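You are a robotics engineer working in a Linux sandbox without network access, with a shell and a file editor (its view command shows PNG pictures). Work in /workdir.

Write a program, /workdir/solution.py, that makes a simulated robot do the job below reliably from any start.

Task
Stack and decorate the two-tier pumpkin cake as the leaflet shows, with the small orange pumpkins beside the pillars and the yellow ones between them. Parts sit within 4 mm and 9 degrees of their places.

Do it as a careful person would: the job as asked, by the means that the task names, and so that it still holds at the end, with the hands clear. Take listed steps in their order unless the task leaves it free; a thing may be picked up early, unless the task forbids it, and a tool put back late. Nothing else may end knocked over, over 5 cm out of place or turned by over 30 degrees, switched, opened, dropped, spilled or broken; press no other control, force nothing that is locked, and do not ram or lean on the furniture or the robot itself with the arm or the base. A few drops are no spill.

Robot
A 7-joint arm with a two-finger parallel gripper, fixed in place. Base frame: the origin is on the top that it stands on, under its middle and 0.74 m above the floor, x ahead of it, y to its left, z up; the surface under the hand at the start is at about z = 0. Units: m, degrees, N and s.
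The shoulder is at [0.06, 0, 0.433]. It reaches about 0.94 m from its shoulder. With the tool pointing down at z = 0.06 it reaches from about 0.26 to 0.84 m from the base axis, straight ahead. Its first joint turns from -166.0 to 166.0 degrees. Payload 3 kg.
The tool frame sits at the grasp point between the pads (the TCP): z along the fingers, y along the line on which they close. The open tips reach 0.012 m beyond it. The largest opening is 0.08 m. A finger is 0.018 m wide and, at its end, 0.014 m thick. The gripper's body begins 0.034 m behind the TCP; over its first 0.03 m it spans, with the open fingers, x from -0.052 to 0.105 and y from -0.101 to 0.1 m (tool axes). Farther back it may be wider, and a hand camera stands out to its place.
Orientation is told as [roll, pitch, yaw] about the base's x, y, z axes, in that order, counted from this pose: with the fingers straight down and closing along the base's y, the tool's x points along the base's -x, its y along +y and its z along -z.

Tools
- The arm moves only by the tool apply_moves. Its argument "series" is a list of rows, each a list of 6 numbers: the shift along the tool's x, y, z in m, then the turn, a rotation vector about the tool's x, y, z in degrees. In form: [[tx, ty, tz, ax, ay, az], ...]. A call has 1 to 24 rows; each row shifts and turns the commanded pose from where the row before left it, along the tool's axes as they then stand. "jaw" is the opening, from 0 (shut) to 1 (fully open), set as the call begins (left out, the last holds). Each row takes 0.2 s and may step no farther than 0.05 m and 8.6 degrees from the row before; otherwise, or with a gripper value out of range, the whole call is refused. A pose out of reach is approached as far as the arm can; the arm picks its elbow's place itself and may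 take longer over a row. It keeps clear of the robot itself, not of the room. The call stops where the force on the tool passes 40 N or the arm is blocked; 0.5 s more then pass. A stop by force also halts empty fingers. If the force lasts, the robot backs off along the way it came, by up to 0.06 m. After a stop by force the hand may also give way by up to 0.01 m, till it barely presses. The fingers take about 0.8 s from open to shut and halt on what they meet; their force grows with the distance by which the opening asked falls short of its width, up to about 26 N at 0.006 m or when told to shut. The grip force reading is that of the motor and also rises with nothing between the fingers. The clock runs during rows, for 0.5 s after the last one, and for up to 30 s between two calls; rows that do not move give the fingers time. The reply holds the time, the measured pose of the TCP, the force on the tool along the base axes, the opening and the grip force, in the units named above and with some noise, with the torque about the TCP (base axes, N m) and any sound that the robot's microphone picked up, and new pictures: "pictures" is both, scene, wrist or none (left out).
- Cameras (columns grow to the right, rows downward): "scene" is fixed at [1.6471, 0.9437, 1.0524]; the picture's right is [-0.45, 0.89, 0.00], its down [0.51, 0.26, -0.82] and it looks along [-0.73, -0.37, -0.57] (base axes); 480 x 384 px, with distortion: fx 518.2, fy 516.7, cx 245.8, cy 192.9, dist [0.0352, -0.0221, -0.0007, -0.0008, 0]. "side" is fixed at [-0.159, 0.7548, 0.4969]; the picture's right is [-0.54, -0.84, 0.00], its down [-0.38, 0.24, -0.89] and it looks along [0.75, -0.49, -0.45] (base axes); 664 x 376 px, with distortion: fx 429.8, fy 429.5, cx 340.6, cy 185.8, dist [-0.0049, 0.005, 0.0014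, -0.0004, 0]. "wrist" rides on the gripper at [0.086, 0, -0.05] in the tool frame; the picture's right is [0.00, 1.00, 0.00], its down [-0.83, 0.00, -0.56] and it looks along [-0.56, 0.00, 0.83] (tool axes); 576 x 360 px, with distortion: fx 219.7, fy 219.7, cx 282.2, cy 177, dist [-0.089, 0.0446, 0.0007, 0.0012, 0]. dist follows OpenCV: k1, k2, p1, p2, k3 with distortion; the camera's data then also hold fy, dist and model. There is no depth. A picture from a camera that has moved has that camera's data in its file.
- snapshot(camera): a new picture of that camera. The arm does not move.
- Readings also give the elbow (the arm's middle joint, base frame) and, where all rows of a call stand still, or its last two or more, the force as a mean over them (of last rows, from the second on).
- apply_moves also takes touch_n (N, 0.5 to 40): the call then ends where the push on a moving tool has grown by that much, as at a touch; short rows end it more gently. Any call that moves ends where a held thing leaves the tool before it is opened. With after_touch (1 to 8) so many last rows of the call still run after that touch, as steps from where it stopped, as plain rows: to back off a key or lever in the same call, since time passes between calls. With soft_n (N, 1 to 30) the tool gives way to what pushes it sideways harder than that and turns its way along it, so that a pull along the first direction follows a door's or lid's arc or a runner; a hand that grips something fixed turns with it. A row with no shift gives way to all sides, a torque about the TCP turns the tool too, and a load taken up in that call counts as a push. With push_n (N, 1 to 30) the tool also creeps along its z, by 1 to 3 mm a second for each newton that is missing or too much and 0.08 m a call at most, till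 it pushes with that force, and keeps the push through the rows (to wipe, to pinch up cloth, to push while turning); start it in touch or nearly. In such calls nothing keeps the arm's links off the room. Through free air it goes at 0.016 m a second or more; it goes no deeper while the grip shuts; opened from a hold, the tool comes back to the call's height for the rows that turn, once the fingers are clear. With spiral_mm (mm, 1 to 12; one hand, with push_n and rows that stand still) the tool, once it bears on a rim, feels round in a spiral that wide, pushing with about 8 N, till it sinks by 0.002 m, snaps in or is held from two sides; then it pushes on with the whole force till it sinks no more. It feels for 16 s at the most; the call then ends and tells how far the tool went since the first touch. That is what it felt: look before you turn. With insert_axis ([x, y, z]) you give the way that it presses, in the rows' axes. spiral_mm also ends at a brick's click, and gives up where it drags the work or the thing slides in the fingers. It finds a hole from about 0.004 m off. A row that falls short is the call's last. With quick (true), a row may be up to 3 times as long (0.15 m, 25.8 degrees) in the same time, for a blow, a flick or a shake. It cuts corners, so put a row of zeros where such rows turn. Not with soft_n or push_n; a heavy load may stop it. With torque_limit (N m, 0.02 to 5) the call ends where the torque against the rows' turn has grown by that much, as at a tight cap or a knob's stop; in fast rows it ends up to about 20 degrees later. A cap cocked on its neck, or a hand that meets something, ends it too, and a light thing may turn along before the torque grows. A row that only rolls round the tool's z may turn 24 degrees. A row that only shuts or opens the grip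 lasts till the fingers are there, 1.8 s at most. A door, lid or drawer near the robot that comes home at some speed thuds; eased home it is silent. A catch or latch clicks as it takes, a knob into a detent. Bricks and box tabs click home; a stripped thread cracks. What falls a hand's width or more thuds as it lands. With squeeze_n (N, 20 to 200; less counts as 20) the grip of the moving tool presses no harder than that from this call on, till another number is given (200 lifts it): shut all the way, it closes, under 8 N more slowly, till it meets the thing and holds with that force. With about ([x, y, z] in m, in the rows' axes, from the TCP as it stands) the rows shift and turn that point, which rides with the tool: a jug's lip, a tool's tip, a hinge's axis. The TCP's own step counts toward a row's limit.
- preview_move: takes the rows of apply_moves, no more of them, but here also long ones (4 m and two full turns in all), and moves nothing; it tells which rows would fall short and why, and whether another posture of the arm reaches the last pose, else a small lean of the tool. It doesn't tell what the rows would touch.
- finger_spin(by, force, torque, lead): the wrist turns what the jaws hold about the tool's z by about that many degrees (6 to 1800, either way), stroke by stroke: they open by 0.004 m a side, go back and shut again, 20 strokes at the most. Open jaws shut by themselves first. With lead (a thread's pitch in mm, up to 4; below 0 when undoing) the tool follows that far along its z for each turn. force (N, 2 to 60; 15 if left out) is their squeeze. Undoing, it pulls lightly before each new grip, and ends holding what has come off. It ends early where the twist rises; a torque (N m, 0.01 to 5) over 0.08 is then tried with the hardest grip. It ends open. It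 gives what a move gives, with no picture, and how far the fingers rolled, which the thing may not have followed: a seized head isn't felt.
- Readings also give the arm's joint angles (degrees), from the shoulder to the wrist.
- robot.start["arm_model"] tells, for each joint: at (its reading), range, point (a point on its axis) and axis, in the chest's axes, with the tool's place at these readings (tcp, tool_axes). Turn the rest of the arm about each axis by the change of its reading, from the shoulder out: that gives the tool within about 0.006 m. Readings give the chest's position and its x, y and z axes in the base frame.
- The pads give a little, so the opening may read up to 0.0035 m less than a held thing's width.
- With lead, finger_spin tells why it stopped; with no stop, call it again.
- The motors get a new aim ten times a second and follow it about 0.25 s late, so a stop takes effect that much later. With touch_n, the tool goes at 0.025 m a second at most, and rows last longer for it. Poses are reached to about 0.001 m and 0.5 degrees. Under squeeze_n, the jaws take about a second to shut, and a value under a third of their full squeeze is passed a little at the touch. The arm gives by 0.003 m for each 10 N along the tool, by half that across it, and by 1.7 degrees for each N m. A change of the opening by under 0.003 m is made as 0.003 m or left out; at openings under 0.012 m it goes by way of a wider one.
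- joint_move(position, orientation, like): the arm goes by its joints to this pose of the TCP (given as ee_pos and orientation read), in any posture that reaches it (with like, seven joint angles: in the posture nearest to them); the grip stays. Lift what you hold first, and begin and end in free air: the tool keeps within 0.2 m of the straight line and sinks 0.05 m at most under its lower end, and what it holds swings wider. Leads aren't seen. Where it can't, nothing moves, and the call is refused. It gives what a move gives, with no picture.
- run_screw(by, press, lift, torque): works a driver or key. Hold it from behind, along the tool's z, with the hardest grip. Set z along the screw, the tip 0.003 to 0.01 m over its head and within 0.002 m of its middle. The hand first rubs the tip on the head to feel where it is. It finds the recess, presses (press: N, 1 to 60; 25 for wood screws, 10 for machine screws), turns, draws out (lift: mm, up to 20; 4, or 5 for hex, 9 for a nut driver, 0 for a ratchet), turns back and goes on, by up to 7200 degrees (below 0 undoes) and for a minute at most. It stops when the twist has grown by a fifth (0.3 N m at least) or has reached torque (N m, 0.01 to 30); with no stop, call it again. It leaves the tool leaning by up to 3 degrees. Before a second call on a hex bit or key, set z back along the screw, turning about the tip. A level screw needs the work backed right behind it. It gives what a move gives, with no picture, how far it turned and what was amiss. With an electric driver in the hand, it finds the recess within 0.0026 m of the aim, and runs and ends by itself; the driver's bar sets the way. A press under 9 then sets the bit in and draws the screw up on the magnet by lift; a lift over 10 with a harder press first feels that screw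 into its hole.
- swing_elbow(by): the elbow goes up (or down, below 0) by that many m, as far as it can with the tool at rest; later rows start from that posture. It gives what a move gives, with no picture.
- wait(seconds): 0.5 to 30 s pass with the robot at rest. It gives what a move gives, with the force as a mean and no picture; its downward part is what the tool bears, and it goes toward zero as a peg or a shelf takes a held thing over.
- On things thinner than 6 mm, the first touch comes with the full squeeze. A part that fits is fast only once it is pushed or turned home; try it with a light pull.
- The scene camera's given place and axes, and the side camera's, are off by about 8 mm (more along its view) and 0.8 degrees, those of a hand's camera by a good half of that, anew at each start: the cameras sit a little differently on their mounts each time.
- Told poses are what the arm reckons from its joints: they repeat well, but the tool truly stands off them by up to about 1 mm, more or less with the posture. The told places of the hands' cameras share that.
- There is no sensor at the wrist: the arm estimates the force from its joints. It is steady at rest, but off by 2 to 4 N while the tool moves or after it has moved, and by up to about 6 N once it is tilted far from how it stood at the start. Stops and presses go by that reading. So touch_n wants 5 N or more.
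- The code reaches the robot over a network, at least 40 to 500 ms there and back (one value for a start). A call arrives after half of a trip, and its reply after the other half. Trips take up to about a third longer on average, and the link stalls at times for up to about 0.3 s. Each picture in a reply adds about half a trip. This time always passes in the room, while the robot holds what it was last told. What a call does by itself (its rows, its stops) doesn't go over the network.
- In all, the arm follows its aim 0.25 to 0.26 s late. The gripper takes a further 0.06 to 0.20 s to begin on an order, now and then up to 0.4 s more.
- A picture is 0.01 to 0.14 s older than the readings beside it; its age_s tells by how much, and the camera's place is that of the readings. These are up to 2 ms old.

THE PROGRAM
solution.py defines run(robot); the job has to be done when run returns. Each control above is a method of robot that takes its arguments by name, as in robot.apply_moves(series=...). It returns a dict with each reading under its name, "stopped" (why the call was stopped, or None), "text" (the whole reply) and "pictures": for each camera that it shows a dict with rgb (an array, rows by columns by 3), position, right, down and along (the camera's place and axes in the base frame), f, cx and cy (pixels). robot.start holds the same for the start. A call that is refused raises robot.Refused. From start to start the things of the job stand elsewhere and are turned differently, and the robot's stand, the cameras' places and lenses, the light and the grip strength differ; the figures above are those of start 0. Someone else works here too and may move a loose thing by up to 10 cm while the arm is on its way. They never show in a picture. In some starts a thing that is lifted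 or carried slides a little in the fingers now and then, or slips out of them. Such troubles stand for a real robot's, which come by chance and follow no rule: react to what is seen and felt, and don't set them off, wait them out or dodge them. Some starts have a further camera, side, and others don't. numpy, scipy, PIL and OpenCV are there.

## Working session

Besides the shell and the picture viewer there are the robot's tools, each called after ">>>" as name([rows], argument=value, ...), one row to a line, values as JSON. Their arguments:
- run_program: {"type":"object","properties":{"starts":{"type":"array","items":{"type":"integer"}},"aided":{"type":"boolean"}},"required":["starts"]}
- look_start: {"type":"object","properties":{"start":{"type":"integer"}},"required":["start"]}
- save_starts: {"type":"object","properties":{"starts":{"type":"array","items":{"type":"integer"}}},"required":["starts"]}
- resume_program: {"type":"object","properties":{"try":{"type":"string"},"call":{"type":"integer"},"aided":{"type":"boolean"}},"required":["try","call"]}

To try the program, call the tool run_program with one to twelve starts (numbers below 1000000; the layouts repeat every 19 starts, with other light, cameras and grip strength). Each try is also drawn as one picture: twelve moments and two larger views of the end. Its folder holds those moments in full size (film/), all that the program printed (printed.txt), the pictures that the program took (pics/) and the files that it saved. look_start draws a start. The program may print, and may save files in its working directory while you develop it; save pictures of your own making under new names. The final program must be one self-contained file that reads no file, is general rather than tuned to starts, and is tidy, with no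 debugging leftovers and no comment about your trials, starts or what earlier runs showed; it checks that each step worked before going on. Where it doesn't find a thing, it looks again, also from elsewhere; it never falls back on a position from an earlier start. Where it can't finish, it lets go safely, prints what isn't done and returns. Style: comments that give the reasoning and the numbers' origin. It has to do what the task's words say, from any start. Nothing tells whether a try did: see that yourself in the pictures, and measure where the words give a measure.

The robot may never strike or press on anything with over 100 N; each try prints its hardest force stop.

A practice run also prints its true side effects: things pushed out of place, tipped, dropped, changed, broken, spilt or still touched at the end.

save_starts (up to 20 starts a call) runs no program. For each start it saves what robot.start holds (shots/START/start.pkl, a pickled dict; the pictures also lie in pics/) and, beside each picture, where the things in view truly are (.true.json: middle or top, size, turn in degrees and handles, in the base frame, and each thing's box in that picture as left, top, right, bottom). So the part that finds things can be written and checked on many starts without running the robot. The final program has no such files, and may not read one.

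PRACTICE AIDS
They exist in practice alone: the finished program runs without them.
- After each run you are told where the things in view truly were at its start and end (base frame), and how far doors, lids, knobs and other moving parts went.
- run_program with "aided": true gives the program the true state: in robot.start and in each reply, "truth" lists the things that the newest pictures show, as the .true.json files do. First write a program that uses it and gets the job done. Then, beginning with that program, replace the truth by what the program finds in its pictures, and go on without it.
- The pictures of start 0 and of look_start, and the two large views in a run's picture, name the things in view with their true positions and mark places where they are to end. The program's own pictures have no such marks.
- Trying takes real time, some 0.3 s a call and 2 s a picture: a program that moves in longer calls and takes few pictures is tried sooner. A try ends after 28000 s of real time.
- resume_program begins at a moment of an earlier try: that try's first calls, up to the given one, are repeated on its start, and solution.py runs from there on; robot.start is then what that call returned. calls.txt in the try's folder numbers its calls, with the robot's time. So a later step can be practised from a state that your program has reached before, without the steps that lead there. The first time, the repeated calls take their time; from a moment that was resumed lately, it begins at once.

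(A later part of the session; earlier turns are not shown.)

>>> run_program(starts=[300,301,302,303,304,305,306,307,308,309])

```text
start 300: the program ran to its end; ended at 379 s after 198 calls; force stops 0; side effects: none; picture: runs/210_start300/film.png
truly, at the start (base frame, m): cake pillar middle [0.698, 0.315, 0.07], turned -166.0 degrees; cake pillar middle [0.762, 0.331, 0.07], turned -166.0 degrees; cake pillar middle [0.825, 0.347, 0.07], turned -166.0 degrees; small sugar pumpkin middle [0.254, 0.372, 0.036], turned -178.0 degrees; small sugar pumpkin middle [0.189, 0.37, 0.036], turned -178.0 degrees; small sugar pumpkin middle [0.191, 0.305, 0.036], turned -178.0 degrees; small sugar pumpkin middle [0.256, 0.307, 0.036], turned -178.0 degrees; small sugar pumpkin middle [0.124, 0.368, 0.036], turned -178.0 degrees; small sugar pumpkin middle [0.126, 0.303, 0.036], turned -178.0 degrees; small cake tier middle [0.798, 0.186, 0.073], turned -166.0 degrees; large sugar pumpkin middle [0.234, 0.212, 0.041], turned -178.0 degrees; cinnamon stick middle [0.149, 0.209, 0.032], turned -178.0 degrees; large cake tier middle [0.465, 0.205, 0.039], turned -180.0 degrees; decoration board middle [0.193, 0.26, 0.017], turned -178.0 degrees; cake leaflet middle [0.435, -0.077, 0.133], turned 178.0 degrees
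truly, at the end (base frame, m): cake pillar middle [0.504, 0.228, 0.07], turned -55.0 degrees; cake pillar middle [0.426, 0.228, 0.07], turned -107.0 degrees; cake pillar middle [0.822, 0.356, 0.07], turned -166.0 degrees; small sugar pumpkin middle [0.254, 0.372, 0.036], turned -178.0 degrees; small sugar pumpkin middle [0.189, 0.37, 0.036], turned -178.0 degrees; small sugar pumpkin middle [0.191, 0.305, 0.036], turned -178.0 degrees; small sugar pumpkin middle [0.256, 0.307, 0.036], turned -178.0 degrees; small sugar pumpkin middle [0.124, 0.368, 0.036], turned -178.0 degrees; small sugar pumpkin middle [0.126, 0.303, 0.036], turned -178.0 degrees; small cake tier middle [0.798, 0.186, 0.073], turned -166.0 degrees; large sugar pumpkin middle [0.234, 0.212, 0.041], turned -178.0 degrees; cinnamon stick middle [0.149, 0.209, 0.032], turned -178.0 degrees; decoration board middle [0.193, 0.26, 0.017], turned -178.0 degrees; large cake tier middle [0.465, 0.205, 0.039], turned -180.0 degrees
Stopped: no pillar was found. Not done: pillar, orange pumpkin, orange pumpkin, orange pumpkin, yellow pumpkin, yellow pumpkin, yellow pumpkin, large pumpkin, cinnamon stick, small tier

start 301: the program ran to its end; ended at 687 s after 499 calls; force stops 0; side effects: none; picture: runs/210_start301/film.png
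truly, at the start (base frame, m): cake pillar middle [0.676, 0.384, 0.07], turned -175.0 degrees; cake pillar middle [0.741, 0.389, 0.07], turned -175.0 degrees; cake pillar middle [0.806, 0.394, 0.07], turned -175.0 degrees; small sugar pumpkin middle [0.264, 0.368, 0.036], turned -177.0 degrees; small sugar pumpkin middle [0.199, 0.364, 0.036], turned -177.0 degrees; small sugar pumpkin middle [0.203, 0.299, 0.036], turned -177.0 degrees; small sugar pumpkin middle [0.268, 0.303, 0.036], turned -177.0 degrees; small sugar pumpkin middle [0.135, 0.361, 0.036], turned -177.0 degrees; small sugar pumpkin middle [0.138, 0.296, 0.036], turned -177.0 degrees; small cake tier middle [0.753, 0.24, 0.073], turned -175.0 degrees; large sugar pumpkin middle [0.247, 0.207, 0.041], turned -177.0 degrees; cinnamon stick middle [0.162, 0.202, 0.032], turned -177.0 degrees; large cake tier middle [0.465, 0.255, 0.039], turned 180.0 degrees; decoration board middle [0.205, 0.255, 0.017], turned -177.0 degrees
truly, at the end (base frame, m): cake pillar middle [0.426, 0.278, 0.07], turned -45.0 degrees; cake pillar middle [0.465, 0.21, 0.07], turned -119.0 degrees; cake pillar middle [0.504, 0.277, 0.07], turned -130.0 degrees; small sugar pumpkin middle [0.395, 0.296, 0.08], turned -147.0 degrees; small sugar pumpkin middle [0.394, 0.214, 0.08], turned 153.0 degrees; small sugar pumpkin middle [0.536, 0.295, 0.08], turned 148.0 degrees; small sugar pumpkin middle [0.535, 0.215, 0.08], turned 152.0 degrees; small sugar pumpkin middle [0.465, 0.174, 0.08], turned 34.0 degrees; small sugar pumpkin middle [0.465, 0.335, 0.08], turned -148.0 degrees; small cake tier middle [0.464, 0.255, 0.148], turned -60.0 degrees; large sugar pumpkin middle [0.464, 0.255, 0.188], turned 118.0 degrees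; cinnamon stick middle [0.464, 0.256, 0.221], turned 136.0 degrees; large cake tier middle [0.465, 0.255, 0.039], turned 180.0 degrees; cake leaflet middle [0.437, -0.025, 0.133], turned 178.0 degrees; tier board middle [0.751, 0.275, 0.026], turned -175.0 degrees; decoration board middle [0.205, 0.255, 0.017], turned -177.0 degrees

start 302: the program ran to its end; ended at 704 s after 506 calls; force stops 0; side effects: none; picture: runs/210_start302/film.png
truly, at the start (base frame, m): cake pillar middle [0.708, 0.326, 0.07], turned -165.0 degrees; cake pillar middle [0.771, 0.343, 0.07], turned -165.0 degrees; cake pillar middle [0.833, 0.36, 0.07], turned -165.0 degrees; small sugar pumpkin middle [0.266, 0.336, 0.036], turned 179.0 degrees; small sugar pumpkin middle [0.201, 0.338, 0.036], turned 179.0 degrees; small sugar pumpkin middle [0.2, 0.273, 0.036], turned 179.0 degrees; small sugar pumpkin middle [0.265, 0.271, 0.036], turned 179.0 degrees; small sugar pumpkin middle [0.136, 0.339, 0.036], turned 179.0 degrees; small sugar pumpkin middle [0.135, 0.274, 0.036], turned 179.0 degrees; small cake tier middle [0.81, 0.198, 0.073], turned -165.0 degrees; large sugar pumpkin middle [0.238, 0.177, 0.041], turned 179.0 degrees; cinnamon stick middle [0.153, 0.179, 0.032], turned 179.0 degrees; large cake tier middle [0.465, 0.205, 0.039], turned -180.0 degrees; cake leaflet middle [0.417, -0.075, 0.133], turned -175.0 degrees; decoration board middle [0.199, 0.228, 0.017], turned 179.0 degrees
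truly, at the end (base frame, m): cake pillar middle [0.504, 0.227, 0.07], turned -70.0 degrees; cake pillar middle [0.426, 0.227, 0.07], turned -92.0 degrees; cake pillar middle [0.465, 0.16, 0.07], turned -113.0 degrees; small sugar pumpkin middle [0.535, 0.246, 0.08], turned 153.0 degrees; small sugar pumpkin middle [0.465, 0.286, 0.08], turned -166.0 degrees; small sugar pumpkin middle [0.465, 0.124, 0.08], turned 44.0 degrees; small sugar pumpkin middle [0.395, 0.164, 0.08], turned 105.0 degrees; small sugar pumpkin middle [0.395, 0.246, 0.08], turned 151.0 degrees; small sugar pumpkin middle [0.535, 0.165, 0.08], turned 160.0 degrees; small cake tier middle [0.464, 0.205, 0.148], turned -60.0 degrees; large sugar pumpkin middle [0.464, 0.205, 0.188], turned 145.0 degrees; cinnamon stick middle [0.464, 0.205, 0.221], turned 138.0 degrees; large cake tier middle [0.465, 0.205, 0.039], turned 180.0 degrees; cake leaflet middle [0.417, -0.075, 0.133], turned -175.0 degrees; decoration board middle [0.199, 0.228, 0.017], turned 179.0 degrees; tier board middle [0.801, 0.232, 0.026], turned -165.0 degrees

start 303: the program ran to its end; ended at 720 s after 519 calls; force stops 0; side effects: none; picture: runs/210_start303/film.png
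truly, at the start (base frame, m): cake pillar middle [0.692, 0.386, 0.07], turned -179.0 degrees; cake pillar middle [0.757, 0.387, 0.07], turned -179.0 degrees; cake pillar middle [0.822, 0.388, 0.07], turned -179.0 degrees; small sugar pumpkin middle [0.262, 0.393, 0.036], turned 175.0 degrees; small sugar pumpkin middle [0.197, 0.399, 0.036], turned 175.0 degrees; small sugar pumpkin middle [0.191, 0.334, 0.036], turned 175.0 degrees; small sugar pumpkin middle [0.256, 0.328, 0.036], turned 175.0 degrees; small sugar pumpkin middle [0.132, 0.405, 0.036], turned 175.0 degrees; small sugar pumpkin middle [0.126, 0.34, 0.036], turned 175.0 degrees; small cake tier middle [0.759, 0.237, 0.073], turned -179.0 degrees; large sugar pumpkin middle [0.222, 0.236, 0.041], turned 175.0 degrees; cinnamon stick middle [0.137, 0.244, 0.032], turned 175.0 degrees; large cake tier middle [0.465, 0.255, 0.039], turned -180.0 degrees; cake leaflet middle [0.488, -0.028, 0.133], turned 179.0 degrees; tier board middle [0.758, 0.272, 0.026], turned -179.0 degrees; decoration board middle [0.187, 0.289, 0.017], turned 175.0 degrees
truly, at the end (base frame, m): cake pillar middle [0.504, 0.277, 0.07], turned -100.0 degrees; cake pillar middle [0.426, 0.277, 0.07], turned -113.0 degrees; cake pillar middle [0.465, 0.21, 0.07], turned -135.0 degrees; small sugar pumpkin middle [0.535, 0.296, 0.08], turned 105.0 degrees; small sugar pumpkin middle [0.465, 0.336, 0.08], turned -176.0 degrees; small sugar pumpkin middle [0.465, 0.174, 0.08], turned -5.0 degrees; small sugar pumpkin middle [0.395, 0.215, 0.08], turned 144.0 degrees; small sugar pumpkin middle [0.395, 0.295, 0.08], turned -109.0 degrees; small sugar pumpkin middle [0.536, 0.215, 0.08], turned 160.0 degrees; small cake tier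 middle [0.464, 0.255, 0.148], turned -60.0 degrees; large sugar pumpkin middle [0.464, 0.255, 0.188], turned 95.0 degrees; cinnamon stick middle [0.464, 0.255, 0.221], turned 125.0 degrees; large cake tier middle [0.465, 0.255, 0.039], turned 180.0 degrees; cake leaflet middle [0.488, -0.028, 0.133], turned 179.0 degrees; tier board middle [0.759, 0.272, 0.026], turned -179.0 degrees; decoration board middle [0.187, 0.289, 0.017], turned 175.0 degrees

start 304: the program ran to its end; ended at 846 s after 501 calls; force stops 0; side effects: none; picture: runs/210_start304/film.png
truly, at the start (base frame, m): cake pillar middle [0.684, 0.355, 0.07], turned -177.0 degrees; cake pillar middle [0.749, 0.358, 0.07], turned -177.0 degrees; cake pillar middle [0.814, 0.362, 0.07], turned -177.0 degrees; small sugar pumpkin middle [0.262, 0.37, 0.036], turned -178.0 degrees; small sugar pumpkin middle [0.198, 0.368, 0.036], turned -178.0 degrees; small sugar pumpkin middle [0.2, 0.303, 0.036], turned -178.0 degrees; small sugar pumpkin middle [0.265, 0.305, 0.036], turned -178.0 degrees; small sugar pumpkin middle [0.133, 0.365, 0.036], turned -178.0 degrees; small sugar pumpkin middle [0.135, 0.3, 0.036], turned -178.0 degrees; small cake tier middle [0.757, 0.209, 0.073], turned -177.0 degrees; large sugar pumpkin middle [0.244, 0.21, 0.041], turned -178.0 degrees; cinnamon stick middle [0.159, 0.206, 0.032], turned -178.0 degrees; cake leaflet middle [0.465, -0.025, 0.133], turned 180.0 degrees; large cake tier middle [0.465, 0.255, 0.039], turned -180.0 degrees
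truly, at the end (base frame, m): cake pillar middle [0.426, 0.278, 0.07], turned -47.0 degrees; cake pillar middle [0.465, 0.21, 0.07], turned -120.0 degrees; cake pillar middle [0.504, 0.278, 0.07], turned -112.0 degrees; small sugar pumpkin middle [0.395, 0.295, 0.08], turned -148.0 degrees; small sugar pumpkin middle [0.395, 0.215, 0.08], turned 138.0 degrees; small sugar pumpkin middle [0.535, 0.295, 0.08], turned 148.0 degrees; small sugar pumpkin middle [0.535, 0.214, 0.08], turned 152.0 degrees; small sugar pumpkin middle [0.465, 0.174, 0.08], turned 33.0 degrees; small sugar pumpkin middle [0.465, 0.336, 0.08], turned -147.0 degrees; small cake tier middle [0.464, 0.256, 0.148], turned -60.0 degrees; large sugar pumpkin middle [0.464, 0.256, 0.188], turned 118.0 degrees; cinnamon stick middle [0.464, 0.255, 0.221], turned 143.0 degrees; large cake tier middle [0.465, 0.255, 0.039], turned 180.0 degrees; cake leaflet middle [0.465, -0.025, 0.133], turned 180.0 degrees; tier board middle [0.755, 0.243, 0.026], turned -177.0 degrees; decoration board middle [0.202, 0.258, 0.017], turned -178.0 degrees

start 305: the program ran to its end; ended at 837 s after 442 calls; force stops 0; side effects: none; picture: runs/210_start305/film.png
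truly, at the start (base frame, m): cake pillar middle [0.724, -0.263, 0.07], turned 140.0 degrees; cake pillar middle [0.773, -0.305, 0.07], turned 140.0 degrees; cake pillar middle [0.823, -0.348, 0.07], turned 140.0 degrees; small sugar pumpkin middle [0.424, 0.072, 0.036], turned 138.0 degrees; small sugar pumpkin middle [0.376, 0.116, 0.036], turned 138.0 degrees; small sugar pumpkin middle [0.332, 0.068, 0.036], turned 138.0 degrees; small sugar pumpkin middle [0.38, 0.024, 0.036], turned 138.0 degrees; small sugar pumpkin middle [0.328, 0.16, 0.036], turned 138.0 degrees; small sugar pumpkin middle [0.284, 0.112, 0.036], turned 138.0 degrees; small cake tier middle [0.676, -0.42, 0.073], turned 140.0 degrees; large sugar pumpkin middle [0.297, -0.029, 0.041], turned 138.0 degrees; cinnamon stick middle [0.235, 0.028, 0.032], turned 138.0 degrees; large cake tier middle [0.474, -0.184, 0.039], turned 135.0 degrees; decoration board middle [0.302, 0.035, 0.017], turned 138.0 degrees
truly, at the end (base frame, m): cake pillar middle [0.518, -0.196, 0.07], turned -107.0 degrees; cake pillar middle [0.462, -0.141, 0.07], turned -111.0 degrees; cake pillar middle [0.442, -0.216, 0.07], turned -144.0 degrees; small sugar pumpkin middle [0.424, 0.072, 0.036], turned 138.0 degrees; small sugar pumpkin middle [0.376, 0.116, 0.036], turned 138.0 degrees; small sugar pumpkin middle [0.332, 0.068, 0.036], turned 138.0 degrees; small sugar pumpkin middle [0.38, 0.024, 0.036], turned 138.0 degrees; small sugar pumpkin middle [0.328, 0.16, 0.036], turned 138.0 degrees; small sugar pumpkin middle [0.284, 0.112, 0.036], turned 138.0 degrees; small cake tier middle [0.676, -0.42, 0.073], turned 140.0 degrees; large sugar pumpkin middle [0.297, -0.029, 0.041], turned 138.0 degrees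; cinnamon stick middle [0.235, 0.028, 0.032], turned 138.0 degrees; cake leaflet middle [0.275, -0.379, 0.133], turned 134.0 degrees
Stopped: the cake, the leaflet and the two boards were not all found. Not done: orange pumpkin, orange pumpkin, orange pumpkin, yellow pumpkin, yellow pumpkin, yellow pumpkin, large pumpkin, cinnamon stick, small tier

start 306: the program ran to its end; ended at 678 s after 503 calls; force stops 0; side effects: none; picture: runs/210_start306/film.png
truly, at the start (base frame, m): cake pillar middle [0.682, 0.393, 0.07], turned 175.0 degrees; cake pillar middle [0.747, 0.386, 0.07], turned 175.0 degrees; cake pillar middle [0.812, 0.38, 0.07], turned 175.0 degrees; small sugar pumpkin middle [0.234, 0.394, 0.036], turned -177.0 degrees; small sugar pumpkin middle [0.169, 0.39, 0.036], turned -177.0 degrees; small sugar pumpkin middle [0.173, 0.325, 0.036], turned -177.0 degrees; small sugar pumpkin middle [0.238, 0.329, 0.036], turned -177.0 degrees; small sugar pumpkin middle [0.104, 0.386, 0.036], turned -177.0 degrees; small sugar pumpkin middle [0.108, 0.322, 0.036], turned -177.0 degrees; small cake tier middle [0.733, 0.237, 0.073], turned 175.0 degrees; large sugar pumpkin middle [0.218, 0.233, 0.041], turned -177.0 degrees; cinnamon stick middle [0.134, 0.228, 0.032], turned -177.0 degrees; decoration board middle [0.176, 0.28, 0.017], turned -177.0 degrees
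truly, at the end (base frame, m): cake pillar middle [0.426, 0.278, 0.07], turned -121.0 degrees; cake pillar middle [0.466, 0.21, 0.07], turned -111.0 degrees; cake pillar middle [0.504, 0.278, 0.07], turned -109.0 degrees; small sugar pumpkin middle [0.395, 0.295, 0.08], turned 168.0 degrees; small sugar pumpkin middle [0.395, 0.214, 0.08], turned 139.0 degrees; small sugar pumpkin middle [0.535, 0.296, 0.08], turned 149.0 degrees; small sugar pumpkin middle [0.535, 0.215, 0.08], turned 124.0 degrees; small sugar pumpkin middle [0.465, 0.174, 0.08], turned 33.0 degrees; small sugar pumpkin middle [0.465, 0.336, 0.08], turned 143.0 degrees; small cake tier middle [0.465, 0.255, 0.148], turned -60.0 degrees; large sugar pumpkin middle [0.464, 0.255, 0.188], turned 104.0 degrees; cinnamon stick middle [0.464, 0.256, 0.221], turned -176.0 degrees; large cake tier middle [0.465, 0.255, 0.039], turned -180.0 degrees; cake leaflet middle [0.403, -0.033, 0.133], turned 173.0 degrees; tier board middle [0.736, 0.272, 0.026], turned 175.0 degrees; decoration board middle [0.176, 0.28, 0.017], turned -177.0 degrees

start 307: the program ran to its end; ended at 860 s after 497 calls; force stops 0; side effects: none; picture: runs/210_start307/film.png
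truly, at the start (base frame, m): cake pillar middle [0.659, 0.374, 0.07], turned -175.0 degrees; cake pillar middle [0.724, 0.38, 0.07], turned -175.0 degrees; cake pillar middle [0.789, 0.385, 0.07], turned -175.0 degrees; small sugar pumpkin middle [0.244, 0.382, 0.036], turned -170.0 degrees; small sugar pumpkin middle [0.18, 0.371, 0.036], turned -170.0 degrees; small sugar pumpkin middle [0.191, 0.307, 0.036], turned -170.0 degrees; small sugar pumpkin middle [0.255, 0.318, 0.036], turned -170.0 degrees; small sugar pumpkin middle [0.116, 0.36, 0.036], turned -170.0 degrees; small sugar pumpkin middle [0.127, 0.296, 0.036], turned -170.0 degrees; small cake tier middle [0.736, 0.23, 0.073], turned -175.0 degrees; large sugar pumpkin middle [0.247, 0.22, 0.041], turned -170.0 degrees; cinnamon stick middle [0.164, 0.206, 0.032], turned -170.0 degrees; large cake tier middle [0.465, 0.255, 0.039], turned -180.0 degrees; cake leaflet middle [0.487, -0.025, 0.133], turned -176.0 degrees; tier board middle [0.733, 0.265, 0.026], turned -175.0 degrees; decoration board middle [0.199, 0.263, 0.017], turned -170.0 degrees
truly, at the end (base frame, m): cake pillar middle [0.504, 0.277, 0.07], turned -136.0 degrees; cake pillar middle [0.426, 0.277, 0.07], turned -83.0 degrees; cake pillar middle [0.465, 0.21, 0.07], turned -99.0 degrees; small sugar pumpkin middle [0.535, 0.295, 0.08], turned 134.0 degrees; small sugar pumpkin middle [0.465, 0.335, 0.08], turned -154.0 degrees; small sugar pumpkin middle [0.465, 0.175, 0.08], turned -5.0 degrees; small sugar pumpkin middle [0.395, 0.215, 0.08], turned 161.0 degrees; small sugar pumpkin middle [0.395, 0.295, 0.08], turned -109.0 degrees; small sugar pumpkin middle [0.535, 0.215, 0.08], turned 160.0 degrees; small cake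 tier middle [0.464, 0.255, 0.148], turned -60.0 degrees; large sugar pumpkin middle [0.464, 0.255, 0.188], turned 127.0 degrees; cinnamon stick middle [0.464, 0.254, 0.221], turned 145.0 degrees; large cake tier middle [0.465, 0.255, 0.039], turned 180.0 degrees; cake leaflet middle [0.487, -0.025, 0.133], turned -176.0 degrees; tier board middle [0.733, 0.265, 0.026], turned -175.0 degrees; decoration board middle [0.199, 0.263, 0.017], turned -170.0 degrees

start 308: the program ran to its end; ended at 753 s after 503 calls; force stops 0; side effects: none; picture: runs/210_start308/film.png
truly, at the start (base frame, m): cake pillar middle [0.699, 0.398, 0.07], turned 180.0 degrees; cake pillar middle [0.764, 0.398, 0.07], turned 180.0 degrees; cake pillar middle [0.829, 0.397, 0.07], turned 180.0 degrees; small sugar pumpkin middle [0.262, 0.381, 0.036], turned 177.0 degrees; small sugar pumpkin middle [0.197, 0.384, 0.036], turned 177.0 degrees; small sugar pumpkin middle [0.194, 0.319, 0.036], turned 177.0 degrees; small sugar pumpkin middle [0.259, 0.316, 0.036], turned 177.0 degrees; small sugar pumpkin middle [0.132, 0.387, 0.036], turned 177.0 degrees; small sugar pumpkin middle [0.129, 0.322, 0.036], turned 177.0 degrees; small cake tier middle [0.763, 0.248, 0.073], turned 180.0 degrees; large sugar pumpkin middle [0.23, 0.223, 0.041], turned 177.0 degrees; cinnamon stick middle [0.145, 0.227, 0.032], turned 177.0 degrees; decoration board middle [0.192, 0.274, 0.017], turned 177.0 degrees; large cake tier middle [0.465, 0.255, 0.039], turned -180.0 degrees
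truly, at the end (base frame, m): cake pillar middle [0.426, 0.277, 0.07], turned -75.0 degrees; cake pillar middle [0.466, 0.21, 0.07], turned -110.0 degrees; cake pillar middle [0.504, 0.278, 0.07], turned -91.0 degrees; small sugar pumpkin middle [0.395, 0.295, 0.08], turned 178.0 degrees; small sugar pumpkin middle [0.395, 0.214, 0.08], turned 148.0 degrees; small sugar pumpkin middle [0.535, 0.295, 0.08], turned 143.0 degrees; small sugar pumpkin middle [0.535, 0.214, 0.08], turned 132.0 degrees; small sugar pumpkin middle [0.465, 0.174, 0.08], turned 27.0 degrees; small sugar pumpkin middle [0.465, 0.335, 0.08], turned -138.0 degrees; small cake tier middle [0.464, 0.255, 0.148], turned -59.0 degrees; large sugar pumpkin middle [0.464, 0.255, 0.188], turned 100.0 degrees; cinnamon stick middle [0.465, 0.255, 0.221], turned -177.0 degrees; large cake tier middle [0.465, 0.255, 0.039], turned 180.0 degrees; cake leaflet middle [0.504, -0.032, 0.133], turned 176.0 degrees; decoration board middle [0.192, 0.274, 0.017], turned 177.0 degrees; tier board middle [0.764, 0.283, 0.026], turned 180.0 degrees

start 309: the program ran to its end; ended at 785 s after 590 calls; force stops 0; side effects: none; picture: runs/210_start309/film.png
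truly, at the start (base frame, m): cake pillar middle [0.706, 0.359, 0.07], turned -179.0 degrees; cake pillar middle [0.771, 0.36, 0.07], turned -179.0 degrees; cake pillar middle [0.836, 0.362, 0.07], turned -179.0 degrees; small sugar pumpkin middle [0.221, 0.42, 0.036], turned -168.0 degrees; small sugar pumpkin middle [0.157, 0.407, 0.036], turned -168.0 degrees; small sugar pumpkin middle [0.17, 0.343, 0.036], turned -168.0 degrees; small sugar pumpkin middle [0.234, 0.356, 0.036], turned -168.0 degrees; small sugar pumpkin middle [0.093, 0.394, 0.036], turned -168.0 degrees; small sugar pumpkin middle [0.106, 0.33, 0.036], turned -168.0 degrees; small cake tier middle [0.775, 0.211, 0.073], turned -179.0 degrees; large sugar pumpkin middle [0.228, 0.258, 0.041], turned -168.0 degrees; cinnamon stick middle [0.145, 0.241, 0.032], turned -168.0 degrees; cake leaflet middle [0.494, -0.033, 0.133], turned 177.0 degrees; large cake tier middle [0.465, 0.255, 0.039], turned -180.0 degrees; tier board middle [0.774, 0.246, 0.026], turned -179.0 degrees
truly, at the end (base frame, m): cake pillar middle [0.465, 0.21, 0.07], turned -84.0 degrees; cake pillar middle [0.504, 0.277, 0.07], turned -119.0 degrees; cake pillar middle [0.426, 0.277, 0.07], turned -133.0 degrees; small sugar pumpkin middle [0.465, 0.174, 0.08], turned 27.0 degrees; small sugar pumpkin middle [0.534, 0.215, 0.08], turned 86.0 degrees; small sugar pumpkin middle [0.395, 0.295, 0.08], turned -109.0 degrees; small sugar pumpkin middle [0.465, 0.336, 0.08], turned -62.0 degrees; small sugar pumpkin middle [0.534, 0.295, 0.08], turned 137.0 degrees; small sugar pumpkin middle [0.395, 0.214, 0.08], turned 56.0 degrees; small cake tier middle [0.464, 0.255, 0.148], turned -60.0 degrees; large sugar pumpkin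 middle [0.464, 0.254, 0.188], turned 161.0 degrees; cinnamon stick middle [0.463, 0.255, 0.221], turned -136.0 degrees; large cake tier middle [0.465, 0.255, 0.039], turned 180.0 degrees; cake leaflet middle [0.494, -0.033, 0.133], turned 177.0 degrees; decoration board middle [0.179, 0.299, 0.017], turned -168.0 degrees; tier board middle [0.774, 0.246, 0.026], turned -179.0 degrees
```

```bash
cd /workdir; ls runs | tail -15; ls runs/210_start300 runs/210_start305; cat runs/210_start300/printed.txt; cat runs/210_start305/printed.txt; wc -l src/*.py
```

```text
209_start275
209_start276
209_start277
209_start278
209_start279
210_start300
210_start301
210_start302
210_start303
210_start304
210_start305
210_start306
210_start307
210_start308
210_start309
runs/210_start300:
calls.txt
film
film.png
pics
printed.txt
solution.py

runs/210_start305:
calls.txt
film
film.png
pics
printed.txt
solution.py
Stopped: no pillar was found. Not done: pillar, orange pumpkin, orange pumpkin, orange pumpkin, yellow pumpkin, yellow pumpkin, yellow pumpkin, large pumpkin, cinnamon stick, small tier
Stopped: the cake, the leaflet and the two boards were not all found. Not done: orange pumpkin, orange pumpkin, orange pumpkin, yellow pumpkin, yellow pumpkin, yellow pumpkin, large pumpkin, cinnamon stick, small tier
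    57 src/p0_kit.py
   214 src/p1_arm.py
   253 src/p2_plan.py
   650 src/p3_see.py
   363 src/p4_job.py
   685 src/p5_run.py
  2222 total
```

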